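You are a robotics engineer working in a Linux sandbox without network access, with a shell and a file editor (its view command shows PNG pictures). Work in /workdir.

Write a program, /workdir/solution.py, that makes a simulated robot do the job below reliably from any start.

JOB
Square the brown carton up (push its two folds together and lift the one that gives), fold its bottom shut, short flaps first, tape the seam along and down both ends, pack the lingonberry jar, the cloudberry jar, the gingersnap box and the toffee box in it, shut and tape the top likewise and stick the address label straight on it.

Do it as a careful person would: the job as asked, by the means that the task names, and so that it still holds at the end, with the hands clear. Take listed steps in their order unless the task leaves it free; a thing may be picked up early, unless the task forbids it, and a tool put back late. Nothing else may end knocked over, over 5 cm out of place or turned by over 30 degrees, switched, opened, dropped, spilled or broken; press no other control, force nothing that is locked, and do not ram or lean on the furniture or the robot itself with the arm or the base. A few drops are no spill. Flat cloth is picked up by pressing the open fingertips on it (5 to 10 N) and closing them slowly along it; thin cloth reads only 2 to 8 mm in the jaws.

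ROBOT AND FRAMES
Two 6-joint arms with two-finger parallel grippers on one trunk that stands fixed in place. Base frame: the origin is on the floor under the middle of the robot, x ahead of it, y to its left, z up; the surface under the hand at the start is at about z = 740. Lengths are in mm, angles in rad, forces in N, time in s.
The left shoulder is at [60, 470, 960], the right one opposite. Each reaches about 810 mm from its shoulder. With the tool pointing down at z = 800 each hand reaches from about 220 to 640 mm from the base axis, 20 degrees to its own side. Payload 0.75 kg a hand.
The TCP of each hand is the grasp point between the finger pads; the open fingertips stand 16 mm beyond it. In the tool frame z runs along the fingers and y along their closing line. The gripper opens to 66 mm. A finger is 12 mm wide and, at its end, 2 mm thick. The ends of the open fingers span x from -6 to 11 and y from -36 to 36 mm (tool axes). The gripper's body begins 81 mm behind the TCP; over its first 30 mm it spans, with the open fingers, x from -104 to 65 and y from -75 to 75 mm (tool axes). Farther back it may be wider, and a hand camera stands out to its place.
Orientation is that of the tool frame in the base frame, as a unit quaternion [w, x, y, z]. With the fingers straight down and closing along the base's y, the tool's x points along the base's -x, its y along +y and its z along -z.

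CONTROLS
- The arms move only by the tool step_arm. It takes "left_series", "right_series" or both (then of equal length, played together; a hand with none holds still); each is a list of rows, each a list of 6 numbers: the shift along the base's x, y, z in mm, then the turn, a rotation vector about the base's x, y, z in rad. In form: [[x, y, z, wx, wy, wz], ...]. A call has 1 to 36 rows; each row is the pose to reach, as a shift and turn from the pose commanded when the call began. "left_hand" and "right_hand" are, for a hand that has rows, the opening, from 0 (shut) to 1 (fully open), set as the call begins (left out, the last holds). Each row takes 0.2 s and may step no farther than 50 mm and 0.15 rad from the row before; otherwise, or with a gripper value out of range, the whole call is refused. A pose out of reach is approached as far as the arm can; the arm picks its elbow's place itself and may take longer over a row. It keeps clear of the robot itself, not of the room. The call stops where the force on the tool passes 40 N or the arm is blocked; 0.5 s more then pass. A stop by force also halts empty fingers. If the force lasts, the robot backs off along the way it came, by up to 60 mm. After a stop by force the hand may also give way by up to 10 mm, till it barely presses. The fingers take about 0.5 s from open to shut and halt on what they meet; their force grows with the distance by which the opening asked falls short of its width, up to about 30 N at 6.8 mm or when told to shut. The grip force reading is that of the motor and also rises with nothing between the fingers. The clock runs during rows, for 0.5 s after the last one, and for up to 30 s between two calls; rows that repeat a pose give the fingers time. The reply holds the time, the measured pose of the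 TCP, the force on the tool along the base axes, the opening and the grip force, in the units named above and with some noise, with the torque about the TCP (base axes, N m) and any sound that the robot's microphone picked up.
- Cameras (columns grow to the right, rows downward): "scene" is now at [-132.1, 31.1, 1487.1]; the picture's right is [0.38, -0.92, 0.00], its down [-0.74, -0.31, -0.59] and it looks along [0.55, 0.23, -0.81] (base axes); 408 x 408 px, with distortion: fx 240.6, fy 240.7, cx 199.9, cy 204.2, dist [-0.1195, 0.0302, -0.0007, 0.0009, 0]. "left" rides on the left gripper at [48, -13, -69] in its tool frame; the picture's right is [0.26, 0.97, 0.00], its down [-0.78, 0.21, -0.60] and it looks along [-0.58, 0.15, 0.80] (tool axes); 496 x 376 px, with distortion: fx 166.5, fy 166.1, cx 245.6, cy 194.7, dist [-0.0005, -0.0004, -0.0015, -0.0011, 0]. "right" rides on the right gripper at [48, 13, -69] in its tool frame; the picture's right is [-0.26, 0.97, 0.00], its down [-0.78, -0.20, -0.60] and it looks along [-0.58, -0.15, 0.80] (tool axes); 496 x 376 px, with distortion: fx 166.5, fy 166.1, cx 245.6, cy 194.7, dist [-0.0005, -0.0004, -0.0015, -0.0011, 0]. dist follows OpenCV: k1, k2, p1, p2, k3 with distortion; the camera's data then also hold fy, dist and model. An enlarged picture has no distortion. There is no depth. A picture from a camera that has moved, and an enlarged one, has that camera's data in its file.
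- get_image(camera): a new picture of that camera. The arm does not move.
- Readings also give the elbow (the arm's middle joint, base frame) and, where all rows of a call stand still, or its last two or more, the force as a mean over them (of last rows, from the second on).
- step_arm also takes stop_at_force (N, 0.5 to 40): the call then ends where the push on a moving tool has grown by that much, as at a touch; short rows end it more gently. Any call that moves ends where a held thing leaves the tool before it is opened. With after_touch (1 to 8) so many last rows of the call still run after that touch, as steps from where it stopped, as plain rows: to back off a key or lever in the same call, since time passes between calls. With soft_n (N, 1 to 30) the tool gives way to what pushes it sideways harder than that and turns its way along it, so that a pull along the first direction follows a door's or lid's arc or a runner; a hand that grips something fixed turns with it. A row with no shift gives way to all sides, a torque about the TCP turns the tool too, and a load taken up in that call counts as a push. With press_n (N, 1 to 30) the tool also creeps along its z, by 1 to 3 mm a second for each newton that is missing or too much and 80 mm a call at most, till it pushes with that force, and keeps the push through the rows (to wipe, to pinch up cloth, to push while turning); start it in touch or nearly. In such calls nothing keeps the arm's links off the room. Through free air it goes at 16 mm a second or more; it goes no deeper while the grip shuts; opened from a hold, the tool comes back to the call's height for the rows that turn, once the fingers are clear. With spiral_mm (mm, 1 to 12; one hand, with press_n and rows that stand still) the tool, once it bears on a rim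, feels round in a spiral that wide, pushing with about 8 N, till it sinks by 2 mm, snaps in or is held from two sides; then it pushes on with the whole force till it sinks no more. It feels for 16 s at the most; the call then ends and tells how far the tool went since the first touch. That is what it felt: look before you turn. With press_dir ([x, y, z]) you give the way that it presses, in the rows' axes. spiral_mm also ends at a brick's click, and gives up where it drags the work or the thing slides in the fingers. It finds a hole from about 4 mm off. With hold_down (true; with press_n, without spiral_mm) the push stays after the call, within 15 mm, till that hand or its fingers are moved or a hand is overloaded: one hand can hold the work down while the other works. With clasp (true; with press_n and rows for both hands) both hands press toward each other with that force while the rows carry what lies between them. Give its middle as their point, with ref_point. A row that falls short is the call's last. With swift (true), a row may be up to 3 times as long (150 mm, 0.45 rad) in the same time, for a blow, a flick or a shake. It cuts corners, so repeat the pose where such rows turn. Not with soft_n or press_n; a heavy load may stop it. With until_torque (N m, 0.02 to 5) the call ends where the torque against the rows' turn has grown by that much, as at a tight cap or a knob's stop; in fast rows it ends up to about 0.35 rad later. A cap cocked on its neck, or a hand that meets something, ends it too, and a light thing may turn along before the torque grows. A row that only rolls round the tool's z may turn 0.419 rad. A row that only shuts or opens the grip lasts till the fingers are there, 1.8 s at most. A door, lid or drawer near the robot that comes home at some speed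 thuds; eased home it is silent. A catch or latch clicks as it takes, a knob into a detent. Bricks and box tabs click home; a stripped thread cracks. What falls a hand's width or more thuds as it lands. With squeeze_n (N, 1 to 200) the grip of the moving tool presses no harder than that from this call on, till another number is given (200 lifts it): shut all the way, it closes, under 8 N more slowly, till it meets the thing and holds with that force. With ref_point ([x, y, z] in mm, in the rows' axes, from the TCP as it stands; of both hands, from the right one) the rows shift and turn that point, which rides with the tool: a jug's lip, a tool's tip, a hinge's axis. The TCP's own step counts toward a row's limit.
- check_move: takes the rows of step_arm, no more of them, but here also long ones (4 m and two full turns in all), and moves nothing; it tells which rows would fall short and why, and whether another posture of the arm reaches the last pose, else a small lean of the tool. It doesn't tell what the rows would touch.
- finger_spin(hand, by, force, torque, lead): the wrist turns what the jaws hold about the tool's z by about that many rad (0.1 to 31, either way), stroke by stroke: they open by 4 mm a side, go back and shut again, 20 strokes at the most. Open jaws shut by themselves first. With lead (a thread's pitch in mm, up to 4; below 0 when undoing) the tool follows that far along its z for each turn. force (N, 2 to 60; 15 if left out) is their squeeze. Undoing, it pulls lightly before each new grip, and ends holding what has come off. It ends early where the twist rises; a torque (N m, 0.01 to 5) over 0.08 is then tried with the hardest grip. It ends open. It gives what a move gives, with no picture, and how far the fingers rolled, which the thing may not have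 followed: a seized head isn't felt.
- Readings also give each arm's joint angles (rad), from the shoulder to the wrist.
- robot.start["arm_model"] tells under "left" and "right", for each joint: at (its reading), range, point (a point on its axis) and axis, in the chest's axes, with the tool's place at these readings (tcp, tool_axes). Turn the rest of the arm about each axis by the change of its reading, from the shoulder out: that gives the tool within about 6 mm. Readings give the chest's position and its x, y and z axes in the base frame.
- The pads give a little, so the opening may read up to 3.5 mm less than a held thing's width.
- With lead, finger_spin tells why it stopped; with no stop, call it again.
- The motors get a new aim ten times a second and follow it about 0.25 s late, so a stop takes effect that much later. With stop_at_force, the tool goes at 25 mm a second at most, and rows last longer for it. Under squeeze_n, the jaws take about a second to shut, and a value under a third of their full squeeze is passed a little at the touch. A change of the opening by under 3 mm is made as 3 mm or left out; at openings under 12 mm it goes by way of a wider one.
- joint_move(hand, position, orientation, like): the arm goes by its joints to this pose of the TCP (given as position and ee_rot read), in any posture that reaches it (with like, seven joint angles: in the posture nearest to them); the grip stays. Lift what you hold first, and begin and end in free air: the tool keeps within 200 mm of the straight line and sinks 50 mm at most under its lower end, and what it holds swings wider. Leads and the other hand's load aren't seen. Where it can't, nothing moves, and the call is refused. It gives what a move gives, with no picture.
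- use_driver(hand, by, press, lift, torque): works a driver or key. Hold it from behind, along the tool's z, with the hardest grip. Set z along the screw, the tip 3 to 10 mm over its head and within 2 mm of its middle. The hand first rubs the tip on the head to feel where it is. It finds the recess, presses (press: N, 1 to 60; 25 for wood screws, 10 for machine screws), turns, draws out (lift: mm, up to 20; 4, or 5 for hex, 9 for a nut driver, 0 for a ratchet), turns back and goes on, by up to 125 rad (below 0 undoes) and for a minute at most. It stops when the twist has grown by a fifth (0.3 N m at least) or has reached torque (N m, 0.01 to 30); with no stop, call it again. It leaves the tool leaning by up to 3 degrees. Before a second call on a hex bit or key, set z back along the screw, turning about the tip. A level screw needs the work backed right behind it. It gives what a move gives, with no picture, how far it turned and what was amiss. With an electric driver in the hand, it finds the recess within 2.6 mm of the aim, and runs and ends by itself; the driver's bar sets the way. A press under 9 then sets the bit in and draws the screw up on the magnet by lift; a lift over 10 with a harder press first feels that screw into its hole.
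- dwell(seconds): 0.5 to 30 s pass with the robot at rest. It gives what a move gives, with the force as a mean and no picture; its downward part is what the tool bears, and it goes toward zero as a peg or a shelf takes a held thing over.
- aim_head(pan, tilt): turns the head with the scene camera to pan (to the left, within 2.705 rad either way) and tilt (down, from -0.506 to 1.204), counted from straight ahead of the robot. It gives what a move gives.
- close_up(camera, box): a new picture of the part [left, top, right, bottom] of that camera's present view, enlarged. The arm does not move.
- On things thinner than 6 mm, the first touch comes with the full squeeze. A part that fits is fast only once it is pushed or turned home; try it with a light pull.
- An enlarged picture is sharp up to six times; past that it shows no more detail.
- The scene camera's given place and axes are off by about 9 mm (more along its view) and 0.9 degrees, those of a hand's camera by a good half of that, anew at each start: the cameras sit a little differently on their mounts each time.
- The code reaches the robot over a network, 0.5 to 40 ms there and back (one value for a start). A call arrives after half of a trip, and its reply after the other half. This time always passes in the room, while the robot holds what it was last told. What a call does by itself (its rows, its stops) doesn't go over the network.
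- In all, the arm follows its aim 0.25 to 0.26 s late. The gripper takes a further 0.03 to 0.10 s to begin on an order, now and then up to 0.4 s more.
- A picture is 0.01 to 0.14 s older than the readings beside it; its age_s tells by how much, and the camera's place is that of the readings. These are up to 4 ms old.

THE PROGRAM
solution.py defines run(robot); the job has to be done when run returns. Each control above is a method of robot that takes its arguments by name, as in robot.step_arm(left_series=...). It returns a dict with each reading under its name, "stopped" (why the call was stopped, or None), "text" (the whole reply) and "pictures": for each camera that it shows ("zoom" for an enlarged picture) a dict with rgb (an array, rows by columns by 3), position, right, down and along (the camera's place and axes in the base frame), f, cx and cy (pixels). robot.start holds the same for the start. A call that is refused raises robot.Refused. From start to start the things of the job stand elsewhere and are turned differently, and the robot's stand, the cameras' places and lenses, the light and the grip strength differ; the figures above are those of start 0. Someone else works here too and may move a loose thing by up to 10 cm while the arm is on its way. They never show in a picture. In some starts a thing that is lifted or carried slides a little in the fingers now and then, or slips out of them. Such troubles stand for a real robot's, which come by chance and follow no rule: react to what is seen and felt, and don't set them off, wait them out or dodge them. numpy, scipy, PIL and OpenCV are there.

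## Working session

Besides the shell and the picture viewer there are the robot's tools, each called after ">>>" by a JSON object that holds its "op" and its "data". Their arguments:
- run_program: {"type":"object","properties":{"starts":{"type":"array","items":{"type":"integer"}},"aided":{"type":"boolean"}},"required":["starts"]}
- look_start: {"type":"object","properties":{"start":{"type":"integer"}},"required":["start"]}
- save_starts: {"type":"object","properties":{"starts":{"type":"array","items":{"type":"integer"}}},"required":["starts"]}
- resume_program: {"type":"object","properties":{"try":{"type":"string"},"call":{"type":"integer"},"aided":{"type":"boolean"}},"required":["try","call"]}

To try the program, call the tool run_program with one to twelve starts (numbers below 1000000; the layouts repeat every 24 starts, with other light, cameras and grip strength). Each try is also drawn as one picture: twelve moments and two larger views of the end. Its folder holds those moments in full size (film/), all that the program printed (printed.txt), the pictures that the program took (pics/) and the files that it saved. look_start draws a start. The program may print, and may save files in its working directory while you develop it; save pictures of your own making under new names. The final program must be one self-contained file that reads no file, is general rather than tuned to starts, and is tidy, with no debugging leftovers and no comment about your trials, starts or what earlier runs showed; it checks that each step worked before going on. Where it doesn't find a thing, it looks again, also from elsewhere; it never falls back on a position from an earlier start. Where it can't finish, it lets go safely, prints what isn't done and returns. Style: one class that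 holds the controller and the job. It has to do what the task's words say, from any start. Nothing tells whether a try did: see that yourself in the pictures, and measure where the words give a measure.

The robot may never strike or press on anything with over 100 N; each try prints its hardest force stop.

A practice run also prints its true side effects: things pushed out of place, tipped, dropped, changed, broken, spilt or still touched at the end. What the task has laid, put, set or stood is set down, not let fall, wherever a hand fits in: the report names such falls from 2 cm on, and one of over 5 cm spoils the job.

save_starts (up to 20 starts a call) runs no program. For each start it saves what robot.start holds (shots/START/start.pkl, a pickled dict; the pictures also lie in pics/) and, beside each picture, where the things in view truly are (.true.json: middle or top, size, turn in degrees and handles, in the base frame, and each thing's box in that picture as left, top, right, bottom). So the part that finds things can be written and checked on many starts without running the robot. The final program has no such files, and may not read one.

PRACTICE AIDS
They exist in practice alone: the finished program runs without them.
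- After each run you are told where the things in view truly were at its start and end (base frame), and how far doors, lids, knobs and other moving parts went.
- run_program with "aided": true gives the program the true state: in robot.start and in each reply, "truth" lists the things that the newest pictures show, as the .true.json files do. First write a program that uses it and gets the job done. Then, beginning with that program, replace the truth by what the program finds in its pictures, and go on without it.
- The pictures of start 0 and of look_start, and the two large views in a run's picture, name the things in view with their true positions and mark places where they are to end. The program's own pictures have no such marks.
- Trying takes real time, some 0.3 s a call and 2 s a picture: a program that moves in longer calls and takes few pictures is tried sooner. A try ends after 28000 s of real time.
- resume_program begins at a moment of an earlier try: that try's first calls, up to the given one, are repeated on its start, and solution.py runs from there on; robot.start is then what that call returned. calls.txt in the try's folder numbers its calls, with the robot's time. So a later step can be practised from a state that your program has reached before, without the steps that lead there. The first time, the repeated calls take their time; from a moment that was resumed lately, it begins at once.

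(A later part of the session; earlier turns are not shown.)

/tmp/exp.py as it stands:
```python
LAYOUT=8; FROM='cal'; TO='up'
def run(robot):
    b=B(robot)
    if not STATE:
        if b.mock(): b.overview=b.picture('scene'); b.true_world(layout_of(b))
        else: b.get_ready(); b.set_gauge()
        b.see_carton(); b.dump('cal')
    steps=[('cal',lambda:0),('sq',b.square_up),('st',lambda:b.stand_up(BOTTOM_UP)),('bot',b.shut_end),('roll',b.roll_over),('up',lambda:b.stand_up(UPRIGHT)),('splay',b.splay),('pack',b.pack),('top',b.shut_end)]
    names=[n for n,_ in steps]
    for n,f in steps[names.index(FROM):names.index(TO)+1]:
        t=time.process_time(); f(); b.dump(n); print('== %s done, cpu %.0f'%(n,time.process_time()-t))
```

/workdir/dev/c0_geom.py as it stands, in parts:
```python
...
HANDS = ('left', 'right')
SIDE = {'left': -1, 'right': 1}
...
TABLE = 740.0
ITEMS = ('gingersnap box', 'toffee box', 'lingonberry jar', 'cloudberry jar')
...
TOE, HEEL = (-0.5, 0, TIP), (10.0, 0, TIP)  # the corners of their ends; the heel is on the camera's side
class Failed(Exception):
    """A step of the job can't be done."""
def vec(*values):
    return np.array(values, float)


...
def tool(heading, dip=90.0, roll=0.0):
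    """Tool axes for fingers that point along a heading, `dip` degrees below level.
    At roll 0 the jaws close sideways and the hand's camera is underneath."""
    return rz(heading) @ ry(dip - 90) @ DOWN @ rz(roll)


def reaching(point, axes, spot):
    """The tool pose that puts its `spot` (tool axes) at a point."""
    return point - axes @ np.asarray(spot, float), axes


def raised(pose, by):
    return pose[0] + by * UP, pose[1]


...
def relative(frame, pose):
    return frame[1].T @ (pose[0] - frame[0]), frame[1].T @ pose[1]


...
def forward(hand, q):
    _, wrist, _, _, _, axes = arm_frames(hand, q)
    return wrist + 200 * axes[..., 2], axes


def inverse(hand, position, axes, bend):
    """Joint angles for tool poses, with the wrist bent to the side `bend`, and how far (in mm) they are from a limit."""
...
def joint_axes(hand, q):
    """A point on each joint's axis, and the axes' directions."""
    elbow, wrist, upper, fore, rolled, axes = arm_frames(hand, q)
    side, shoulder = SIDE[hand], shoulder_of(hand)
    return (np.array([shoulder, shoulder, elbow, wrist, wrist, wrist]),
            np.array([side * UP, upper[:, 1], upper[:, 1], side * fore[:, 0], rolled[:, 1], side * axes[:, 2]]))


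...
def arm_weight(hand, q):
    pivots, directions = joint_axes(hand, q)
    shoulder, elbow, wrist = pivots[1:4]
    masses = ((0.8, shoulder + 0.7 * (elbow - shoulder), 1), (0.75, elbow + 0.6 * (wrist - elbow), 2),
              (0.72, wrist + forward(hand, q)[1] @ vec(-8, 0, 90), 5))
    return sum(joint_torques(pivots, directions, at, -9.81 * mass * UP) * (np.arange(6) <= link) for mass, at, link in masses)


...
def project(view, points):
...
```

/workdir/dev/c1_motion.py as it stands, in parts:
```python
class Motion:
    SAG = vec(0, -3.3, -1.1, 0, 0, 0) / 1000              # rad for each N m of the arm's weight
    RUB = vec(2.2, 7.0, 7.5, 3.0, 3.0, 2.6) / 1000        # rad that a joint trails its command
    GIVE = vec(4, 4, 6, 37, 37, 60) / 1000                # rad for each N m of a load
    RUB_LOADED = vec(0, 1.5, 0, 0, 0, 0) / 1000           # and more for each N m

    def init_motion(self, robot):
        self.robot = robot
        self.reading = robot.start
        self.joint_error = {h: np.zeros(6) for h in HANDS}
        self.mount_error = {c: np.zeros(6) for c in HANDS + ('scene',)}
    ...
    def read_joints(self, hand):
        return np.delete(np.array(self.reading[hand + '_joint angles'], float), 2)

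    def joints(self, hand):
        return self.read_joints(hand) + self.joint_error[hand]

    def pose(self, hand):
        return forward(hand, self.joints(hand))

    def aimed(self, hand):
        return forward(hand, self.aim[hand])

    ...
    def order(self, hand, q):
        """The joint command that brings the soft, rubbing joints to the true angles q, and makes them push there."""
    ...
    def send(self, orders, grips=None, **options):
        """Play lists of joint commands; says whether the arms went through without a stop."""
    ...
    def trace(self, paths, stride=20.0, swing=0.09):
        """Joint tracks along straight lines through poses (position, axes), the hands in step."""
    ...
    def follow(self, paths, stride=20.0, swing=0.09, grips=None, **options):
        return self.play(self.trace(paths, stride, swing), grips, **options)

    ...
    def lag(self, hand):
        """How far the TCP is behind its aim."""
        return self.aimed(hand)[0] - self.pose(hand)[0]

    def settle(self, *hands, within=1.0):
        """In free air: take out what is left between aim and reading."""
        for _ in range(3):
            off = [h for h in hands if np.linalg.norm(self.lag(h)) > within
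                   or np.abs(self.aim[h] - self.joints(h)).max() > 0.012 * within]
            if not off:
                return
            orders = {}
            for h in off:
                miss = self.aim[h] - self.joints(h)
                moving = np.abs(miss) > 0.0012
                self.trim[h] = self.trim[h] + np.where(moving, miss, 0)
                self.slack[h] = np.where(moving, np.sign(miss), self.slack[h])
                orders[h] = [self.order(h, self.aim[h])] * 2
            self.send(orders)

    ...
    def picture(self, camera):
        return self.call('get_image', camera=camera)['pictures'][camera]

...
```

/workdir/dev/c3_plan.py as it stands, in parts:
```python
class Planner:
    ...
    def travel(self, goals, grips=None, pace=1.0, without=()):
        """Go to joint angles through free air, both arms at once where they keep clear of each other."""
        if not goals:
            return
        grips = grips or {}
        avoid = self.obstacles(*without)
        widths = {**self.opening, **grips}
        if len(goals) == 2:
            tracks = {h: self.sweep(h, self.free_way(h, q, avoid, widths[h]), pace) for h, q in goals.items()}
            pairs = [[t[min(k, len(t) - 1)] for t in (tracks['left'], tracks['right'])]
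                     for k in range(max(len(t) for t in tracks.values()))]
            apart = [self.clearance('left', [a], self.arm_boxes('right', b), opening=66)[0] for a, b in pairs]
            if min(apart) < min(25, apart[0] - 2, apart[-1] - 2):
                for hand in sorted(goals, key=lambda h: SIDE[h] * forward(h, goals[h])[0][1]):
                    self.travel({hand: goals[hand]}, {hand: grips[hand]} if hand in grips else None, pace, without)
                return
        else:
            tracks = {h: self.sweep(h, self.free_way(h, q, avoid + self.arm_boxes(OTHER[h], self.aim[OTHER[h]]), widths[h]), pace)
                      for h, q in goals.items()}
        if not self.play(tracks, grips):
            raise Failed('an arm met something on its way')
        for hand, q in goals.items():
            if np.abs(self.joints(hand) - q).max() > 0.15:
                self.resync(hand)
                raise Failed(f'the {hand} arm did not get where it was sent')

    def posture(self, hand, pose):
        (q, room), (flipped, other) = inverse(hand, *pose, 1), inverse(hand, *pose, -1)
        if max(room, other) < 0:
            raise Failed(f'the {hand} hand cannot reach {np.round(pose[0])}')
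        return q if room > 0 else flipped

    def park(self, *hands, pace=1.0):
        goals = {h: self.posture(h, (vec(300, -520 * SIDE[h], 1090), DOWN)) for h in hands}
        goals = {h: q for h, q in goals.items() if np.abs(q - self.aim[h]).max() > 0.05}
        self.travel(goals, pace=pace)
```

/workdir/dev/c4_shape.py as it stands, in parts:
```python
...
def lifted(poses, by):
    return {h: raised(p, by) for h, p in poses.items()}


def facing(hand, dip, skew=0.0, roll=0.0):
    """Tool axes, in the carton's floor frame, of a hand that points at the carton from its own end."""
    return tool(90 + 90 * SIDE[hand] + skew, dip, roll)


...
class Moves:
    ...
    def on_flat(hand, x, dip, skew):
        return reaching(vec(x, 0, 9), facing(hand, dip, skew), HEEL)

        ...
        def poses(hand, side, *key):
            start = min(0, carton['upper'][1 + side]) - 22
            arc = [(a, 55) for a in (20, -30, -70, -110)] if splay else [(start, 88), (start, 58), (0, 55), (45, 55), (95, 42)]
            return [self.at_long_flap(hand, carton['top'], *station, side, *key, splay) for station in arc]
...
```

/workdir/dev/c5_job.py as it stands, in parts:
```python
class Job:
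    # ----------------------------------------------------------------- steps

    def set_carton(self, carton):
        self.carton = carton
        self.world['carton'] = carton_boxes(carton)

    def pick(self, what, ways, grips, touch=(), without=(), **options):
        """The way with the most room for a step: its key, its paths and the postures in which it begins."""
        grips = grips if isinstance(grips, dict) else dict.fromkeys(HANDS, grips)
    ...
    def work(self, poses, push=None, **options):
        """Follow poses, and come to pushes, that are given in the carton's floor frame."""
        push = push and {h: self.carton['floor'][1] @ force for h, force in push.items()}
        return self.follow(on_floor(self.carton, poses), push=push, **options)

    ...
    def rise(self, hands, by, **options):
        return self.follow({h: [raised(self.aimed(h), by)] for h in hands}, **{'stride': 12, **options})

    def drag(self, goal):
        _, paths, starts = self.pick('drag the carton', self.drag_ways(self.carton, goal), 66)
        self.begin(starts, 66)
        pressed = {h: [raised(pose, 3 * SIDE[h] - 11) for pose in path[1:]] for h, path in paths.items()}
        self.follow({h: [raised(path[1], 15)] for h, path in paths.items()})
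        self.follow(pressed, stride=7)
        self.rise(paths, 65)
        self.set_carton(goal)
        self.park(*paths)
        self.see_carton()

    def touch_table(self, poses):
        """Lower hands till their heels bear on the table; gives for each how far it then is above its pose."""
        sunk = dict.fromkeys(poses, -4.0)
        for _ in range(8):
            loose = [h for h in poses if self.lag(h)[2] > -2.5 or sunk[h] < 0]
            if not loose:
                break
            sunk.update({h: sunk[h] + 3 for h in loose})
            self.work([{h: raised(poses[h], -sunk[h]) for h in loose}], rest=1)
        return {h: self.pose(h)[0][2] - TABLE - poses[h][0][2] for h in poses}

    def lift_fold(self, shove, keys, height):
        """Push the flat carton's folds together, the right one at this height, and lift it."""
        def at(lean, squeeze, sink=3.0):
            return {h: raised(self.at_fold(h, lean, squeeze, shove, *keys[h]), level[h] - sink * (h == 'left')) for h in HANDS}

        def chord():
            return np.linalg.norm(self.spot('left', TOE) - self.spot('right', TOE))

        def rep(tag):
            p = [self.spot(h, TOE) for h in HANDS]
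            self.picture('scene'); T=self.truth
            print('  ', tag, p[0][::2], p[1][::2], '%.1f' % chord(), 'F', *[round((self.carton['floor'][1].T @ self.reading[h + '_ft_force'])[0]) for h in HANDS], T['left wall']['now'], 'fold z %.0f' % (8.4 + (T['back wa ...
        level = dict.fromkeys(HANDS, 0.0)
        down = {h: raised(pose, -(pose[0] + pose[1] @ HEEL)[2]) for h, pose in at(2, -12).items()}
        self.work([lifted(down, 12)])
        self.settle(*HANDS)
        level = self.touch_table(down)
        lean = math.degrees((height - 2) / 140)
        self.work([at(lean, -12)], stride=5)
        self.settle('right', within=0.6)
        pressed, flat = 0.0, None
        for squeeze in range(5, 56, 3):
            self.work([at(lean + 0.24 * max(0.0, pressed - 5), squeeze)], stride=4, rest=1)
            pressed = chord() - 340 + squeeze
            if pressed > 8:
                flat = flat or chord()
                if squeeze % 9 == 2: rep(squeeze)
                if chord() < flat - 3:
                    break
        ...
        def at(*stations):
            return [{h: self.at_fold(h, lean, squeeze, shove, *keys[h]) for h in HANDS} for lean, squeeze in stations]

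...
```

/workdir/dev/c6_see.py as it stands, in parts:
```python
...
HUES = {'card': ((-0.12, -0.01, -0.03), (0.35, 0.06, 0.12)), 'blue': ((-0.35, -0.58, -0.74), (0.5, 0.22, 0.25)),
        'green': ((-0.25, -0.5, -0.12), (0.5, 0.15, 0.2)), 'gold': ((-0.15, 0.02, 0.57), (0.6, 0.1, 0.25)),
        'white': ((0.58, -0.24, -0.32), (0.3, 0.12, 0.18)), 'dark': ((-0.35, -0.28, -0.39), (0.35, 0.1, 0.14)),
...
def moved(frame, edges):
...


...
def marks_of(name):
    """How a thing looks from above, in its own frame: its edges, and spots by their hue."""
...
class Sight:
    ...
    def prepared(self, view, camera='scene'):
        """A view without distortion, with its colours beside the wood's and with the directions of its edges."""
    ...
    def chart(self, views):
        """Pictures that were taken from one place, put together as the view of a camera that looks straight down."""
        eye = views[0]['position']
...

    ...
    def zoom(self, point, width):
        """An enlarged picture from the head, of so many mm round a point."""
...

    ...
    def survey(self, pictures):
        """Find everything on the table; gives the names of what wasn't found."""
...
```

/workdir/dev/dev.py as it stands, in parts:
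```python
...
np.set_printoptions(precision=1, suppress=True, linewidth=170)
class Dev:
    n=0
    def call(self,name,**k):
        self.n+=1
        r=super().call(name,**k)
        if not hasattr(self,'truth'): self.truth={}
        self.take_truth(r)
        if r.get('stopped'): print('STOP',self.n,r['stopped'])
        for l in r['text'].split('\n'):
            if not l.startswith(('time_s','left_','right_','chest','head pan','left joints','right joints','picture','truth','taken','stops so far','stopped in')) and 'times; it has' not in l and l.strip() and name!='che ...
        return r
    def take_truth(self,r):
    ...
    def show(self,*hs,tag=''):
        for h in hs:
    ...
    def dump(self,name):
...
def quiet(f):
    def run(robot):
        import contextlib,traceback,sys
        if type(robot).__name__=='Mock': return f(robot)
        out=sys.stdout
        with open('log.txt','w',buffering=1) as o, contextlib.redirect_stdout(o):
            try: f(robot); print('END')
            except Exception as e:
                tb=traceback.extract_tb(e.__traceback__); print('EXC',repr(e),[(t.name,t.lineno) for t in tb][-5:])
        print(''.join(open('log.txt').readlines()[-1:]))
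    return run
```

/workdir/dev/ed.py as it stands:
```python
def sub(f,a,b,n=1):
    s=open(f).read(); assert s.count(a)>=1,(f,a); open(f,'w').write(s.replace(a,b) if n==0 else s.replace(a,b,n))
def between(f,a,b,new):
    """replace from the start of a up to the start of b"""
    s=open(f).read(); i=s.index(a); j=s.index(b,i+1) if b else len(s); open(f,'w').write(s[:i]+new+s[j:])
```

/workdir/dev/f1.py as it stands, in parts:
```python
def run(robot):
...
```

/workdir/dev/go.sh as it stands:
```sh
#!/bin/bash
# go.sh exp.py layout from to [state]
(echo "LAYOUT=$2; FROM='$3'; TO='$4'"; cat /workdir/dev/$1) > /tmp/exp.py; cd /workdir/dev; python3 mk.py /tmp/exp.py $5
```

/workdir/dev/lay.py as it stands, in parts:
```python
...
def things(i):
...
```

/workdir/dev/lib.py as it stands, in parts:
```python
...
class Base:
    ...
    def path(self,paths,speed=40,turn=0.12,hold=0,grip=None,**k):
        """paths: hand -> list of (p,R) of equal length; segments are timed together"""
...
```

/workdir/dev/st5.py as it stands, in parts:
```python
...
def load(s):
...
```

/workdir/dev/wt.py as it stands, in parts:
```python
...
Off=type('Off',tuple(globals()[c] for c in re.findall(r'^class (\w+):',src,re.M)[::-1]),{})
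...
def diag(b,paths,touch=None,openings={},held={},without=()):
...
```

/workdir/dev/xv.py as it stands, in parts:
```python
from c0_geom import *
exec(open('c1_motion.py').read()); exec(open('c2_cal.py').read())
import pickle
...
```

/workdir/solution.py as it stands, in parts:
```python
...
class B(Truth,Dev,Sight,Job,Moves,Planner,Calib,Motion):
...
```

View /workdir/pics/m.png

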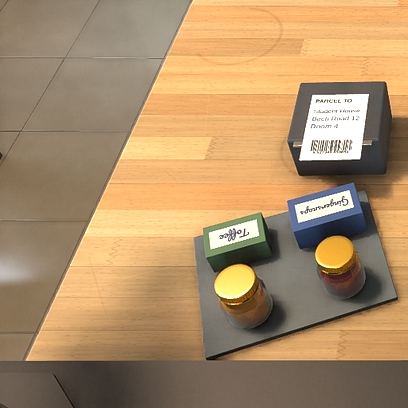

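```bash
cd /workdir/runs/063_start125 && ls; sed -n 50,57p calls.txt | cut -c1-330; cd ../063_start127;  sed -n 49,51p calls.txt | cut -c1-200
```

```text
cal.pkl
calls.txt
d046_carton.pkl
d088_carton.pkl
d125_carton.pkl
film
film.png
log.txt
pics
printed.txt
s046_carton.png
s088_carton.png
s125_carton.png
solution.py
50 67.8 s step_arm
51 68.8 s step_arm
52 69.7 s step_arm
53 70.6 s step_arm
54 71.6 s step_arm
55 72.7 s step_arm
56 73.7 s step_arm
57 74.7 s step_arm
49 97.8 s step_arm
50 99.9 s step_arm
51 104.8 s step_arm
```

```bash
cd /workdir/dev && python3 - <<'E'
from ed import *
sub('dev.py',"        self.take_truth(r)\n        if r.get('stopped'): print('STOP',self.n,r['stopped'])","""        self.take_truth(r)
        if 'left_position' in r: TRACE.append(dict(n=self.n,name=name,t=r['time_s'],stop=r['stopped'],floor=getattr(self,'carton',{}).get('floor'),**{h:dict(q=self.joints(h),aim=self.aim[h].copy(),F=np.array(r[h+'_ft_force']),T=np.array(r[h+'_wrist_torque']),w=r[h+'_gripper_width']) for h in HANDS}))
        if r.get('stopped'): print('STOP',self.n,r['stopped'][:90])""")
sub('dev.py',"class Dev:","TRACE=[]\nclass Dev:")
sub('dev.py',"        print(''.join(open('log.txt')","        pickle.dump(TRACE,open('trace.pkl','wb'))\n        print(''.join(open('log.txt')")
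E
cat > tr.py <<'E'
"""tr.py START hand from to: trace of the newest run"""
import sys,glob,pickle
from c0_geom import *
np.set_printoptions(precision=1, suppress=True, linewidth=170)
d=sorted(glob.glob('/workdir/runs/*_start%s*'%sys.argv[1]))[-1]
for e in pickle.load(open(d+'/trace.pkl','rb')):
    if int(sys.argv[3])<=e['n']<=int(sys.argv[4]) and e['name']!='get_image':
        o=[]
        for h in [h for h in HANDS if h[0] in sys.argv[2]]:
            a=e[h]; p,R=forward(h,a['q']); pa,Ra=forward(h,a['aim']); f=e['floor']; tip=p+R@TOE
            o+=[f[1].T@(tip-f[0]),'lag',f[1].T@(pa+Ra@TOE-tip),'F',(f[1].T@a['F']).round().astype(int)]
            if 'q' in sys.argv[2]: o+=['dq',((a['aim']-a['q'])*1000).round().astype(int),np.degrees(a['q']).round().astype(int)]
        print(e['n'],*o,'STOP' if e['stop'] else '')
E
cp ../runs/063_start125/cal.pkl cal125.pkl; ./go.sh f1.py 5 sq sq cal125.pkl && OMP_NUM_THREADS=1 python3 mock.py 5; sed -n 44,48p ../runs/063_start125/calls.txt
```

```text
 mock ok, 70 s
44 59.8 s get_image
45 59.8 s get_image
46 59.8 s close_up
47 64.7 s step_arm
48 66.0 s step_arm
```

>>> {"op": "resume_program", "data": {"try": "063_start125", "call": 45, "aided": true}}

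```text
start 125: the program ran to its end; ended at 203 s after 115 calls; force stops 8, the hardest at 54 N; side effects: none; picture: runs/064_start125/film.png
truly, at the start (base frame, mm): brown carton middle [440.0, -160.0, 742.0], turned -99.0 degrees; lingonberry jar middle [428.0, 331.0, 781.0], turned -86.0 degrees; brown carton inside top [396.0, -153.0, 813.0], turned -99.0 degrees; cloudberry jar middle [435.0, 221.0, 781.0], turned -86.0 degrees; gingersnap box middle [342.0, 325.0, 768.0], turned -86.0 degrees; toffee box middle [349.0, 215.0, 765.0], turned -86.0 degrees; address label middle [534.0, 130.0, 815.0], turned -90.0 degrees; brown carton left bottom flap middle [363.0, -117.0, 748.0], turned to 0.0 degrees (shut 90.0, open 0.0); brown carton front bottom flap middle [355.0, -147.0, 742.0], turned to 0.0 degrees (shut 90.0, open 0.0); brown carton left wall middle [445.0, -130.0, 748.0], turned to 2.0 degrees (shut 90.0, open 0.0); preserve board middle [390.0, 273.0, 744.0], turned -86.0 degrees; brown carton left top flap middle [526.0, -142.0, 748.0], turned to 0.0 degrees (shut 90.0, open 0.0); brown carton back bottom flap middle [334.0, -285.0, 751.0], turned to 0.0 degrees (shut 90.0, open 0.0); brown carton front top flap middle [526.0, -173.0, 742.0], turned to 0.0 degrees (shut 90.0, open 0.0); brown carton back wall middle [419.0, -298.0, 751.0], turned to 178.0 degrees (shut 90.0, open 0.0); label feeder middle [560.0, 130.0, 777.0], turned -90.0 degrees
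truly, at the end (base frame, mm): brown carton middle [496.0, -30.0, 742.0], turned -108.0 degrees; lingonberry jar middle [428.0, 331.0, 781.0], turned -86.0 degrees; brown carton inside top [453.0, -17.0, 814.0], turned -108.0 degrees; cloudberry jar middle [435.0, 221.0, 781.0], turned -86.0 degrees; gingersnap box middle [342.0, 325.0, 768.0], turned -86.0 degrees; toffee box middle [349.0, 215.0, 765.0], turned -86.0 degrees; address label middle [534.0, 131.0, 815.0], turned -90.0 degrees; blue tape gun middle [430.0, -510.0, 769.0], turned 5.0 degrees; preserve board middle [390.0, 273.0, 744.0], turned -86.0 degrees
truly, parts that move: brown carton left bottom flap turns from 90 (shut) to 0 (open) degrees: 0 at the start, 0 to 0 on the way, 0 at the end; brown carton front bottom flap turns from 90 (shut) to 0 (open) degrees: 0 at the start, 0 to 0.1 on the way, 0.1 at the end; brown carton left wall turns from 90 (shut) to 0 (open) degrees: 2 at the start, 2 to 2 on the way, 2 at the end; brown carton left top flap turns from 90 (shut) to 0 (open) degrees: 0 at the start, 0 to 0 on the way, 0 at the end; brown carton back bottom flap turns from 90 (shut) to 0 (open) degrees: 0 at the start, 0 to 0 on the way, 0 at the end; brown carton front top flap turns from 90 (shut) to 0 (open) degrees: 0 at the start, 0 to 0 on the way, 0 at the end; brown carton back wall turns from 90 (shut) to 0 (open) degrees: 178 at the start, 178 to 178 on the way, 178 at the end; brown carton back top flap turns from 90 (shut) to 0 (open) degrees: 0 at the start, 0 to 0 on the way, 0 at the end
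EXC Failed('the carton does not open') [('run', 1971), ('run', 1997), ('square_up', 1328)]
```

```bash
cd /workdir/dev && python3 tr.py 125 rq 48 57; python3 tr.py 125 lq 50 54
```

```text
48 [251.2 -24.9  15.5] lag [ 0.8 -0.1  2.5] F [-1 -7  8] dq [ -8  -9   2 -21  -5  12] [ -5  19 148 -66 -27  21] 
49 [252.2 -27.2  17. ] lag [-0.3  2.2  1.1] F [-1  7 -8] dq [ 1 -2 -6 -7  2 10] [ -6  18 149 -66 -28  21] 
50 [253.  -22.6  18.7] lag [-1.1 -2.4 -0.7] F [ 2 -1 -6] dq [ 4  1  6 12 -3 -7] [ -6  18 148 -68 -28  22] 
51 [251.9 -26.   18.1] lag [-0.   1.  -0.1] F [ 1  7 -8] dq [ -4   3  -6 -17  -3  12] [ -5  18 149 -66 -28  21] 
52 [251.2 -25.5   6.3] lag [0.8 0.5 0.7] F [-2 -6  6] dq [ -4  -4  -3 -20   4  25] [ -5  21 148 -61 -29  15] 
53 [251.1 -24.4   6. ] lag [ 0.8 -0.6 -2. ] F [  6 -14  24] dq [-1  6 -3 -6  5 12] [ -6  22 148 -61 -29  15] 
54 [252.2 -23.    6.2] lag [-0.3 -2.  -5.2] F [-1  1  0] dq [ 4 19 -3 13  1 -8] [ -6  22 148 -61 -30  15] STOP
55 [252.3 -23.4   5.9] lag [-0.4 -1.6 -7.9] F [ 2 -2  8] dq [ 4 31 -9 14  0 -3] [ -6  22 148 -60 -30  13] STOP
56 [252.2 -22.9   5.8] lag [ -0.3  -2.1 -10.8] F [ 4 -3  8] dq [  3  43 -12  18  -3  -7] [ -6  22 148 -59 -30  12] STOP
57 [252.1 -23.5   5.8] lag [ -0.2  -1.5 -13.8] F [ 3 -5  5] dq [  3  57 -16  33  -8 -27] [ -6  22 149 -59 -30  12] STOP
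50 [-115.9  -26.3   17. ] lag [ 0.3  1.3 -0.1] F [ 9 10 -6] dq [-1  4 -8  0  3 -2] [ 50  54  64  21  40 -44] 
51 [-114.1  -26.1   18.1] lag [-1.5  1.1 -1.2] F [-13 -15   4] dq [-1 -1  6 -4 -9  5] [ 50  54  63  22  40 -44] 
52 [-112.1  -23.6   10. ] lag [-3.5 -1.4 -4.1] F [-2 -3  4] dq [-1  1 10 -8 -1  2] [ 50  55  63  22  39 -44] 
53 [-112.3  -23.5    7.3] lag [-3.3 -1.5 -4.3] F [-3 -4  4] dq [-1  2  9 -6  0  3] [ 50  56  63  22  38 -45] 
54 [-111.9  -23.8    7.4] lag [-3.7 -1.2 -4.5] F [ 5  5 -1] dq [ -1   2   9 -10   0   6] [ 50  56  63  23  38 -45] STOP
```

```bash
cd /workdir/dev && python3 - <<'E'
from ed import *
sub('dev.py',"aim=self.aim[h].copy(),F=","aim=self.aim[h].copy(),read=self.read_joints(h),slack=self.slack[h].copy(),trim=self.trim[h].copy(),err=self.joint_error[h].copy(),moved=h+'_series' in k,F=")
E
cat > f6.py <<'E'
def run(robot):
    b=B(robot)
    b.park(*HANDS); b.call('aim_head', pan=0.0, tilt=0.85); b.overview=b.picture('scene')
    rng=np.random.default_rng(3)
    for x,y,z,heading,dip,roll in ((420, 440, 960, 0, 85, 0), (430, 330, 940, 50, 60, 10), (400, 400, 930, 30, 70, 95),(330, 190, 940, 85, 65, 60), (400, 170, 930, 65, 50, -20), (470, 300, 920, 20, 55, -85),(500, 450, 900, -20, 65, -60), (380, 330, 910, 80, 95, 0), (420, 260, 930, 95, 35, 100),(380,400,900,90,55,0),(400,120,900,70,60,0)):
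        b.travel({h:b.posture(h,(vec(x,-s*y,z),tool(s*heading,dip,-s*roll))) for h,s in SIDE.items()})
        for k in range(3):
            d=rng.normal(size=3)*12; d[2]=abs(d[2])*(1,-1,1)[k]
            b.follow({h:[(b.aimed(h)[0]+d*(1,-s,1),b.aimed(h)[1])] for h,s in SIDE.items()},stride=6)
E
./go.sh f6.py 8 a b && OMP_NUM_THREADS=1 python3 mock.py 8
```

```text
 mock ok, 89 s
```

>>> {"op": "run_program", "data": {"starts": [125,127,131], "aided": true}}

```text
start 125: the program ran to its end; ended at 91 s after 50 calls; force stops 0; side effects: none; picture: runs/065_start125/film.png
truly, at the start (base frame, mm): brown carton middle [440.0, -160.0, 742.0], turned -99.0 degrees; lingonberry jar middle [428.0, 331.0, 781.0], turned -86.0 degrees; brown carton inside top [396.0, -153.0, 813.0], turned -99.0 degrees; cloudberry jar middle [435.0, 221.0, 781.0], turned -86.0 degrees; gingersnap box middle [342.0, 325.0, 768.0], turned -86.0 degrees; toffee box middle [349.0, 215.0, 765.0], turned -86.0 degrees; address label middle [534.0, 130.0, 815.0], turned -90.0 degrees; brown carton left bottom flap middle [363.0, -117.0, 748.0], turned to 0.0 degrees (shut 90.0, open 0.0); brown carton front bottom flap middle [355.0, -147.0, 742.0], turned to 0.0 degrees (shut 90.0, open 0.0); brown carton left wall middle [445.0, -130.0, 748.0], turned to 2.0 degrees (shut 90.0, open 0.0); preserve board middle [390.0, 273.0, 744.0], turned -86.0 degrees; brown carton left top flap middle [526.0, -142.0, 748.0], turned to 0.0 degrees (shut 90.0, open 0.0); brown carton back bottom flap middle [334.0, -285.0, 751.0], turned to 0.0 degrees (shut 90.0, open 0.0); brown carton front top flap middle [526.0, -173.0, 742.0], turned to 0.0 degrees (shut 90.0,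 open 0.0); brown carton back wall middle [419.0, -298.0, 751.0], turned to 178.0 degrees (shut 90.0, open 0.0); label feeder middle [560.0, 130.0, 777.0], turned -90.0 degrees
truly, at the end (base frame, mm): brown carton middle [440.0, -160.0, 742.0], turned -99.0 degrees; lingonberry jar middle [428.0, 331.0, 781.0], turned -86.0 degrees; brown carton inside top [396.0, -153.0, 813.0], turned -99.0 degrees; cloudberry jar middle [435.0, 221.0, 781.0], turned -86.0 degrees; gingersnap box middle [342.0, 325.0, 768.0], turned -86.0 degrees; toffee box middle [349.0, 215.0, 765.0], turned -86.0 degrees; address label middle [534.0, 130.0, 815.0], turned -90.0 degrees; brown carton left bottom flap middle [363.0, -117.0, 748.0], turned to 0.0 degrees (shut 90.0, open 0.0); brown carton left wall middle [445.0, -130.0, 748.0], turned to 2.0 degrees (shut 90.0, open 0.0); brown carton front bottom flap middle [355.0, -147.0, 742.0], turned to 0.0 degrees (shut 90.0, open 0.0); brown carton left top flap middle [526.0, -142.0, 748.0], turned to 0.0 degrees (shut 90.0, open 0.0); label feeder middle [560.0, 130.0, 777.0], turned -90.0 degrees; brown carton front top flap middle [526.0, -173.0, 742.0], turned to 0.0 degrees (shut 90.0, open 0.0); preserve board middle [390.0, 273.0, 744.0], turned -86.0 degrees; brown carton back bottom flap middle [334.0, -285.0, 751.0], turned to 0.0 degrees (shut 90.0, open 0.0); brown carton back wall middle [419.0, -298.0, 751.0], turned to 178.0 degrees (shut 90.0, open 0.0)
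truly, parts that move: brown carton left bottom flap turns from 90 (shut) to 0 (open) degrees: 0 at the start, 0 to 0 on the way, 0 at the end; brown carton front bottom flap turns from 90 (shut) to 0 (open) degrees: 0 at the start, 0 to 0 on the way, 0 at the end; brown carton left wall turns from 90 (shut) to 0 (open) degrees: 2 at the start, 2 to 2 on the way, 2 at the end; brown carton left top flap turns from 90 (shut) to 0 (open) degrees: 0 at the start, 0 to 0 on the way, 0 at the end; brown carton back bottom flap turns from 90 (shut) to 0 (open) degrees: 0 at the start, 0 to 0 on the way, 0 at the end; brown carton front top flap turns from 90 (shut) to 0 (open) degrees: 0 at the start, 0 to 0 on the way, 0 at the end; brown carton back wall turns from 90 (shut) to 0 (open) degrees: 178 at the start, 178 to 178 on the way, 178 at the end; brown carton back top flap turns from 90 (shut) to 0 (open) degrees: 0 at the start, 0 to 0 on the way, 0 at the end
END

start 127: the program ran to its end; ended at 92 s after 50 calls; force stops 0; side effects: none; picture: runs/065_start127/film.png
truly, at the start (base frame, mm): brown carton middle [352.0, -208.0, 742.0], turned -103.0 degrees; lingonberry jar middle [360.0, 133.0, 781.0], turned -94.0 degrees; brown carton inside top [309.0, -198.0, 813.0], turned -103.0 degrees; cloudberry jar middle [352.0, 23.0, 781.0], turned -94.0 degrees; gingersnap box middle [273.0, 139.0, 768.0], turned -94.0 degrees; toffee box middle [265.0, 29.0, 765.0], turned -94.0 degrees; address label middle [467.0, 62.0, 815.0], turned -88.0 degrees; preserve board middle [314.0, 81.0, 744.0], turned -94.0 degrees; label feeder middle [493.0, 63.0, 777.0], turned -88.0 degrees; brown carton left bottom flap middle [278.0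, -161.0, 748.0], turned to 0.0 degrees (shut 90.0, open 0.0); brown carton left wall middle [359.0, -179.0, 748.0], turned to 2.0 degrees (shut 90.0, open 0.0); brown carton front bottom flap middle [268.0, -189.0, 742.0], turned to 0.0 degrees (shut 90.0, open 0.0); brown carton left top flap middle [439.0, -196.0, 748.0], turned to 0.0 degrees (shut 90.0, open 0.0); brown carton front top flap middle [437.0, -227.0, 742.0], turned to 0.0 degrees (shut 90.0, open 0.0); brown carton back bottom flap middle [238.0, -326.0, 751.0], turned to 0.0 degrees (shut 90.0, open 0.0); brown carton back wall middle [322.0, -344.0, 751.0], turned to 178.0 degrees (shut 90.0, open 0.0)
truly, at the end (base frame, mm): brown carton middle [352.0, -208.0, 742.0], turned -103.0 degrees; lingonberry jar middle [360.0, 133.0, 781.0], turned -94.0 degrees; brown carton inside top [309.0, -198.0, 813.0], turned -103.0 degrees; cloudberry jar middle [352.0, 23.0, 781.0], turned -94.0 degrees; gingersnap box middle [273.0, 139.0, 768.0], turned -94.0 degrees; toffee box middle [265.0, 29.0, 765.0], turned -94.0 degrees; address label middle [467.0, 62.0, 815.0], turned -88.0 degrees; label feeder middle [493.0, 63.0, 777.0], turned -88.0 degrees; brown carton left wall middle [359.0, -179.0, 748.0], turned to 2.0 degrees (shut 90.0, open 0.0); preserve board middle [314.0, 81.0, 744.0], turned -94.0 degrees; brown carton left top flap middle [439.0, -196.0, 748.0], turned to 0.0 degrees (shut 90.0, open 0.0); brown carton front top flap middle [437.0, -227.0, 742.0], turned to 0.0 degrees (shut 90.0, open 0.0); brown carton left bottom flap middle [278.0, -161.0, 748.0], turned to 0.0 degrees (shut 90.0, open 0.0); brown carton front bottom flap middle [268.0, -189.0, 742.0], turned to 0.0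 degrees (shut 90.0, open 0.0); brown carton back wall middle [322.0, -344.0, 751.0], turned to 178.0 degrees (shut 90.0, open 0.0); brown carton back top flap middle [406.0, -363.0, 751.0], turned to 0.0 degrees (shut 90.0, open 0.0)
truly, parts that move: brown carton left bottom flap turns from 90 (shut) to 0 (open) degrees: 0 at the start, 0 to 0 on the way, 0 at the end; brown carton left wall turns from 90 (shut) to 0 (open) degrees: 2 at the start, 2 to 2 on the way, 2 at the end; brown carton front bottom flap turns from 90 (shut) to 0 (open) degrees: 0 at the start, 0 to 0 on the way, 0 at the end; brown carton left top flap turns from 90 (shut) to 0 (open) degrees: 0 at the start, 0 to 0 on the way, 0 at the end; brown carton front top flap turns from 90 (shut) to 0 (open) degrees: 0 at the start, 0 to 0 on the way, 0 at the end; brown carton back bottom flap turns from 90 (shut) to 0 (open) degrees: 0 at the start, 0 to 0 on the way, 0 at the end; brown carton back wall turns from 90 (shut) to 0 (open) degrees: 178 at the start, 178 to 178 on the way, 178 at the end; brown carton back top flap turns from 90 (shut) to 0 (open) degrees: 0 at the start, 0 to 0 on the way, 0 at the end
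END

start 131: the program ran to its end; ended at 91 s after 50 calls; force stops 0; side effects: none; picture: runs/065_start131/film.png
truly, at the start (base frame, mm): brown carton middle [335.0, -137.0, 742.0], turned -113.0 degrees; lingonberry jar middle [312.0, 190.0, 781.0], turned -89.0 degrees; brown carton inside top [294.0, -120.0, 813.0], turned -113.0 degrees; cloudberry jar middle [314.0, 80.0, 781.0], turned -89.0 degrees; gingersnap box middle [225.0, 189.0, 768.0], turned -89.0 degrees; toffee box middle [227.0, 79.0, 765.0], turned -89.0 degrees; address label middle [426.0, 140.0, 815.0], turned -93.0 degrees; brown carton left top flap middle [422.0, -141.0, 748.0], turned to 0.0 degrees (shut 90.0, open 0.0); brown carton front top flap middle [414.0, -171.0, 742.0], turned to 0.0 degrees (shut 90.0, open 0.0); brown carton left wall middle [347.0, -109.0, 748.0], turned to 2.0 degrees (shut 90.0, open 0.0); label feeder middle [452.0, 139.0, 777.0], turned -93.0 degrees; brown carton back top flap middle [360.0, -299.0, 751.0], turned to 0.0 degrees (shut 90.0, open 0.0); brown carton back wall middle [280.0, -266.0, 751.0], turned to 178.0 degrees (shut 90.0, open 0.0); brown carton left bottom flap middle [271.0, -77.0, 748.0], turned to 0.0 degrees (shut 90.0, open 0.0); brown carton front bottom flap middle [255.0, -103.0, 742.0], turned to 0.0 degrees (shut 90.0, open 0.0); parcel leaflet middle [659.0, -67.0, 873.0], turned -98.0 degrees
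truly, at the end (base frame, mm): brown carton middle [335.0, -137.0, 742.0], turned -113.0 degrees; lingonberry jar middle [312.0, 190.0, 781.0], turned -89.0 degrees; brown carton inside top [294.0, -120.0, 813.0], turned -113.0 degrees; cloudberry jar middle [314.0, 80.0, 781.0], turned -89.0 degrees; gingersnap box middle [225.0, 189.0, 768.0], turned -89.0 degrees; toffee box middle [227.0, 79.0, 765.0], turned -89.0 degrees; address label middle [426.0, 140.0, 815.0], turned -93.0 degrees; label feeder middle [452.0, 139.0, 777.0], turned -93.0 degrees; brown carton left top flap middle [422.0, -141.0, 748.0], turned to 0.0 degrees (shut 90.0, open 0.0); brown carton left wall middle [347.0, -109.0, 748.0], turned to 2.0 degrees (shut 90.0, open 0.0); brown carton front top flap middle [414.0, -171.0, 742.0], turned to 0.0 degrees (shut 90.0, open 0.0); preserve board middle [271.0, 134.0, 744.0], turned -89.0 degrees; brown carton left bottom flap middle [271.0, -77.0, 748.0], turned to 0.0 degrees (shut 90.0, open 0.0); brown carton front bottom flap middle [255.0, -103.0, 742.0], turned to 0.0 degrees (shut 90.0, open 0.0); brown carton back top flap middle [360.0, -299.0, 751.0], turned to 0.0 degrees (shut 90.0, open 0.0); brown carton back wall middle [280.0, -266.0, 751.0], turned to 178.0 degrees (shut 90.0, open 0.0)
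truly, parts that move: brown carton left top flap turns from 90 (shut) to 0 (open) degrees: 0 at the start, 0 to 0 on the way, 0 at the end; brown carton front top flap turns from 90 (shut) to 0 (open) degrees: 0 at the start, 0 to 0 on the way, 0 at the end; brown carton left wall turns from 90 (shut) to 0 (open) degrees: 2 at the start, 2 to 2 on the way, 2 at the end; brown carton back top flap turns from 90 (shut) to 0 (open) degrees: 0 at the start, 0 to 0 on the way, 0 at the end; brown carton back wall turns from 90 (shut) to 0 (open) degrees: 178 at the start, 178 to 178 on the way, 178 at the end; brown carton left bottom flap turns from 90 (shut) to 0 (open) degrees: 0 at the start, 0 to 0 on the way, 0 at the end; brown carton front bottom flap turns from 90 (shut) to 0 (open) degrees: 0 at the start, 0 to 0 on the way, 0 at the end; brown carton back bottom flap turns from 90 (shut) to 0 (open) degrees: 0 at the start, 0 to 0 on the way, 0 at the end
END
```

```bash
cd /workdir/dev && cat > st8.py <<'E'
from wt import *
M=Off
def jac(h,q):
    pv,d=joint_axes(h,q); p=forward(h,q)[0]; return np.vstack([np.cross(d,p-pv).T,d.T])
for s in (125,127,131):
    T=pickle.load(open(sorted(glob.glob(f'/workdir/runs/*_start{s}/trace.pkl'))[-1],'rb'))
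    for h in HANDS:
        E=[e[h] for e in T if e[h]['moved']]; A=[];y=[];Js=[];ok=[]
        for e in E:
            q=e['aim']; w=arm_weight(h,q); J=jac(h,q); Ji=np.linalg.inv(J)
            A.append(np.hstack([np.diag(e['slack']),np.diag(w)[:,1:5],np.diag(e['slack']*np.abs(w))[:,1:3],Ji*[.001,.001,.001,0,0,0][0:6]*1000,])[:,:15]); y.append((e['aim']-e['q'])*1000); Js.append(J)
        A=np.array(A);y=np.array(y);Js=np.array(Js); A[:,:,12:]*=1000
        W=1/vec(1,1,1.5,4,3,5)
        def fit(cols):
            a=(A[:,:,cols]*W[:,None]).reshape(-1,len(cols)); x=least_squares(lambda x:a@x-(y*W).ravel(),np.zeros(len(cols)),loss='soft_l1').x; r=y-A[:,:,cols]@x
            return x,np.sqrt((np.einsum('nij,nj->ni',Js[:,:3],r/1000)**2).mean(0)),np.sqrt((r**2).mean(0))
        print(s,h[0],len(E),'raw',np.sqrt((np.einsum('nij,nj->ni',Js[:,:3],y/1000)**2).mean(0)),'off',fit([12,13,14])[1],'| rub+off',*fit([0,1,2,3,4,5,12,13,14])[1:2]); x,a,r=fit(list(range(15))); print('    rub',x[:6],'sag',x[6:10],'load',x[10:12],'off',x[12:],a,r)
E
OMP_NUM_THREADS=1 python3 st8.py
```

```text
125 l 48 raw [8.3 8.1 6.1] off [8.3 8.  5.6] | rub+off [8.4 8.  5.7]
    rub [ 0.5 -0.   6.3  0.3  2.1  0.7] sag [ -0.7  -0.3 -15.   -2.5] load [ 0.3 -1.2] off [0.4 0.3 0.7] [8.3 8.1 5.5] [ 24.1  10.1  13.8  61.9   6.6 307.2]
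125 r 48 raw [8.5 8.3 6.8] off [8.5 8.2 5.8] | rub+off [8.6 8.2 5.9]
    rub [ 0.3  2.4 -0.6  0.   1.4  2. ] sag [ -0.6  -0.7 -18.1  -5.7] load [-0.1  0.6] off [ 0.  -0.7  1.5] [8.5 8.3 5.6] [ 24.1  10.2  14.2  61.6   7.5 307.3]
127 l 48 raw [8.5 8.3 6.9] off [8.5 8.2 5.7] | rub+off [8.6 8.2 5.8]
    rub [-0.2  2.4 -0.5  0.8  0.8  0.8] sag [-0.7 -0.4 -9.9 -2.7] load [-0.   0.5] off [0.4 0.2 2.2] [8.5 8.3 5.6] [ 24.7  10.7  15.1  62.1   7.5 307.9]
127 r 48 raw [8.3 8.1 6.2] off [8.4 8.  5.8] | rub+off [8.5 8.  5.9]
    rub [-0.   3.3 13.7 -0.3  0.9  0.8] sag [-0.2 -1.1 -8.5 -3.4] load [ 0.1 -4.1] off [-1.6 -0.6  0.7] [8.4 8.1 5.7] [ 23.6  10.2  13.8  62.3   6.6 308.5]
131 l 48 raw [8.5 8.1 6.8] off [8.6 8.1 5.9] | rub+off [8.7 8.  6. ]
    rub [1.3 4.4 1.6 0.5 2.2 1.6] sag [ -0.4  -1.3 -14.7  -2.7] load [-0.  -0.1] off [-1.   0.2  1.2] [8.6 8.  5.7] [ 24.1  10.2  14.4  61.9   6.6 306.9]
131 r 48 raw [8.4 8.  6.3] off [8.5 8.  5.8] | rub+off [8.6 8.  5.9]
    rub [ 0.1 -0.5 -4.  -0.2  2.2  0.3] sag [ -0.3  -1.1 -11.   -0.2] load [0.3 1.4] off [-1.1 -0.1  0.6] [8.5 8.  5.6] [ 23.9  10.3  14.4  62.2   6.6 307.6]
```

```bash
cd /workdir/dev && sed -i "s/if e\[h\]\['moved'\]\]/if e[h]['moved'] and np.abs(e[h]['aim']-e[h]['q']).max()<.08]/; s/'off',fit(\[12,13,14\])\[1\],'| rub+off',\*fit(\[0,1,2,3,4,5,12,13,14\])\[1:2\])/'off',fit([12,13,14])[1],'| rub+off',*fit([0,1,2,3,4,5,12,13,14])[:2],'| +sag23',fit([0,1,2,3,4,5,6,7,12,13,14])[1])/; s/; x,a,r=fit.*//" st8.py && OMP_NUM_THREADS=1 python3 st8.py
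```

```text
125 l 46 raw [0.9 0.6 2.5] off [0.9 0.8 1. ] | rub+off [ 0.3  1.2  2.1 -0.6  1.5  0.  -0.   0.4  1.6] [0.9 0.8 1. ] | +sag23 [0.7 0.6 0.7]
125 r 46 raw [0.8 0.6 3.6] off [0.9 0.9 1.4] | rub+off [ 0.1  1.7  1.  -1.1  0.6  1.1 -0.1 -0.7  2.5] [1.  0.9 1.2] | +sag23 [0.9 0.7 0.7]
127 l 46 raw [0.9 0.7 3.9] off [0.9 0.8 1.2] | rub+off [-0.4  1.8  0.6  0.   0.3  0.   0.   0.3  3.1] [1.  0.9 1.1] | +sag23 [1.  0.7 0.8]
127 r 46 raw [0.7 0.8 2.8] off [1.2 0.8 1.8] | rub+off [-0.1  3.5  0.7 -1.1  0.5  0.5 -1.2 -0.5  1.4] [1.3 0.9 1.2] | +sag23 [0.7 0.8 0.8]
131 l 46 raw [0.7 1.1 3.9] off [1.  1.1 2.2] | rub+off [ 1.2  4.2  1.2 -0.4  1.1  1.  -0.8  0.1  2.2] [1.2 1.  1.4] | +sag23 [0.7 0.8 0.7]
131 r 46 raw [0.9 0.8 2.6] off [1.1 0.8 1.2] | rub+off [ 0.1  0.7  0.1 -1.1  1.6 -0.6 -0.9  0.   1.5] [1.1 0.8 1.2] | +sag23 [0.9 0.7 0.7]
```

```bash
cd /workdir/dev && cat >> st8.py <<'E'
        x,a,r=fit([0,1,2,3,4,5,6,7,8,9,12,13,14]); X=globals().get('X',[])+[x]
X=np.array(X); print(X.mean(0),X.std(0),a,r)
E
OMP_NUM_THREADS=1 python3 st8.py | tail -1
```

```text
[  0.2   2.3   1.1  -0.2   1.3   0.6  -0.6  -0.7 -12.2  -2.9  -0.3  -0.1   1.1] [0.5 1.3 0.6 0.4 0.6 0.6 0.2 0.4 3.2 1.5 0.8 0.4 0.6] [0.8 0.7 0.6] [2.2 2.3 2.9 5.  4.1 7.7]
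```

```bash
cd /workdir/dev && python3 - <<'E'
from ed import *
sub('c1_motion.py',"SAG = vec(0, -3.3, -1.1, 0, 0, 0) / 1000   ","SAG = vec(0, -3.9, -1.8, -12, -3, 0) / 1000")
sub('c1_motion.py',"RUB = vec(2.2, 7.0, 7.5, 3.0, 3.0, 2.6)","RUB = vec(2.4, 9.0, 8.3, 2.8, 4.1, 3.1)")
between('c1_motion.py',"    def settle(","    # ---------------------------------------------------------------",'''    def take_in(self, hand, part):
        """In free air: put a part of the lag down to the commanded pose, which is known only by reckoning."""
        position, axes = forward(hand, self.sent[hand])
        self.sent[hand] = inverse(hand, position - part * self.lag(hand), axes, np.sign(self.sent[hand][4]))[0]

    def settle(self, *hands, within=1.5):
        """In free air: take out what is left between aim and reading."""
        for _ in range(2):
            orders = {}
            for h in hands:
                miss = self.aim[h] - self.joints(h)
                if np.linalg.norm(self.lag(h)) > within or np.abs(miss).max() > 0.015 * within:
                    moving = np.abs(miss) > 0.002
                    self.trim[h] = self.trim[h] + np.where(moving, 0.8 * miss, 0)
                    self.slack[h] = np.where(moving, np.sign(miss), self.slack[h])
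                    orders[h] = list(np.linspace(self.sent[h], self.order(h, self.aim[h]), 5)[1:])
            if orders:
                self.send(orders)

''')
sub('c3_plan.py',"""                raise Failed(f'the {hand} arm did not get where it was sent')
""","""                raise Failed(f'the {hand} arm did not get where it was sent')
            if not self.held[hand]:
                self.take_in(hand, 0.8 if np.linalg.norm(self.lag(hand)) > 3 else 0.25)
""")
between('c5_job.py',"    def touch_table(","    def lift_fold(",'''    def touch_down(self, poses):
        """Lower the hands to about these poses, till they bear on something; gives how far each then is above its pose."""
        def pressing(hand):
            return vec(-self.lag(hand)[2] / 1.6, self.reading[hand + '_ft_force'][2] / 9)

        self.work([lifted(poses, 22)])
        self.work([lifted(poses, 7)], stride=4, rest=1)
        free, loose = {h: pressing(h) for h in poses}, list(poses)
        for height in np.arange(5.5, -14, -1.5):
            self.work([{h: raised(poses[h], height) for h in loose}], rest=1)
            loose = [h for h in loose if (pressing(h) - free[h]).max() < 1]
            if not loose:
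                return {h: self.pose(h)[0][2] - TABLE - poses[h][0][2] for h in poses}
        raise Failed('a hand finds nothing to bear on')

''')
between('c5_job.py',"        self.work([lifted(down, 12)])","        pressed, flat","""        level = self.touch_down(down); print('   level', *np.round(list(level.values()), 1))
        lean = math.degrees((height - 2) / 140)
        self.work([at(lean, -12)], stride=1); rep('level')
""")
sub('c5_job.py',"def at(lean, squeeze, sink=3.0)","def at(lean, squeeze, sink=2.5)")
between('c5_job.py',"        pressed = {h: [raised(pose, 3 * SIDE","        self.set_carton(goal)","""        level = self.touch_down({h: relative(self.carton['floor'], path[1]) for h, path in paths.items()}); print('   level', *np.round(list(level.values()), 1))
        self.follow({h: [raised(pose, level[h] - 1.5) for pose in path[2:]] for h, path in paths.items()}, stride=7, press_n=4, press_dir=[0, 0, -1]); print(self.reading['text'][-300:] if 0 else '')
        self.show(*paths)
        self.rise(paths, 65)
        for hand in paths:
            self.take_in(hand, 1.0)
""")
sub('c4_shape.py',"return reaching(vec(x, 0, 9), facing(hand, dip, skew), HEEL)","return reaching(vec(x, 0, np.interp(x, (-100, 40), (7, 12))), facing(hand, dip, skew), HEEL)")
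# specular lids
sub('c6_see.py',"'gold': ((-0.15, 0.02, 0.57), (0.6, 0.1, 0.25))","'gold': ((-0.05, -0.03, 0.5), (0.6, 0.14, 0.27))")
E
cat > v2.py <<'E'
from wt import *
import cv2,json
def loadpics(d,ks):
    out=[]
    for f in ks:
        j=json.load(open(f[:-4]+'.json')); out.append({**{k:np.array(j[k]) if isinstance(j[k],list) else j[k] for k in j},'rgb':cv2.imread(f)[...,::-1].copy()})
    return out
for r in sys.argv[1:]:
    d=glob.glob('/workdir/runs/'+r)[0]; f=sorted(glob.glob(d+'/pics/*zoom.png'))[:4]; P=loadpics(d,f)
    b=Off(); b.wood={}; b.things={}; b.world={}; b.mount_error={'scene':np.zeros(6)}; b.note=lambda n,sc,f:'jar' in n and print('%s %.2f'%(n[:3],sc),f[0][:2],end=' ')
    b.survey(P); v=b.prepared(b.chart(P)); print()
    for k in ITEMS[2:]:
        if k in b.things: u=project(v,moved(b.things[k],marks_of(k)[1]['gold'])[:,:3]).astype(int); c=v['colours'][u[:,1],u[:,0]]; print('   ',np.array2string(np.percentile(c,(10,50,90),axis=0).T,precision=2).replace('\n',''))
E
python3 v2.py 062_start121 062_start122 063_start125; ./go.sh f1.py 8 cal up && OMP_NUM_THREADS=1 python3 mock.py 8
```

```text
lin 0.61 [303.2 198.1] clo 0.50 [ 560.7 -586.4] 
    [[-0.12 -0.08  0.05] [-0.06  0.04  0.04] [ 0.4   0.57  0.6 ]]
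    [[-0.03  0.1   0.13] [-0.1  -0.08 -0.07] [ 0.28  0.34  0.36]]
lin 0.57 [366.8 281. ] clo 0.53 [360.5 174.4] 
    [[-0.74 -0.18 -0.05] [-0.02  0.06  0.07] [ 0.36  0.61  0.76]]
    [[-0.81 -0.29 -0.24] [-0.06  0.07  0.07] [ 0.38  0.61  0.73]]
lin 0.58 [410.  325.9] clo 0.55 [420.2 216.9] 
    [[-0.31 -0.28 -0.13] [ 0.01  0.05  0.07] [ 0.41  0.54  0.57]]
    [[-0.39 -0.38 -0.05] [-0.04  0.06  0.07] [ 0.37  0.56  0.58]]
  >> 1 heard: rip
  >> 2 heard: rip
saved cal at call 2
saved cal at call 2
== cal done, cpu 0
squaring place 7 [ 430. -133.  740.] -90.0 80
drag the carton {'left': (-40, 45, 50), 'right': (160, 70, 0)} 21
  >> 3 heard: rip
  >> 4 heard: rip
  >> 5 heard: rip
  >> 6 heard: rip
  >> 7 heard: rip
  >> 8 heard: rip
  >> 9 heard: rip
  >> 10 heard: rip
  >> 11 heard: rip
  >> 12 heard: rip
  >> 13 heard: rip
  >> 14 heard: rip
  >> 15 heard: rip
  >> 16 heard: rip
  >> 17 heard: rip
  >> 18 heard: rip
  >> 19 heard: rip
Traceback (most recent call last):
  File "/workdir/solution.py", line 1976, in run
    if type(robot).__name__=='Mock': return f(robot)
                                            ~^^^^^^^
  File "/workdir/solution.py", line 2005, in run
    t=time.process_time(); f(); b.dump(n); print('== %s done, cpu %.0f'%(n,time.process_time()-t))
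                           ~^^
  File "/workdir/solution.py", line 1323, in square_up
    self.drag(place)
    ~~~~~~~~~^^^^^^^
  File "/workdir/solution.py", line 1256, in drag
    level = self.touch_down({h: relative(self.carton['floor'], path[1]) for h, path in paths.items()}); print('   level', *np.round(list(level.values()), 1))
  File "/workdir/solution.py", line 1279, in touch_down
    raise Failed('a hand finds nothing to bear on')
<run_path>.Failed: a hand finds nothing to bear on
```

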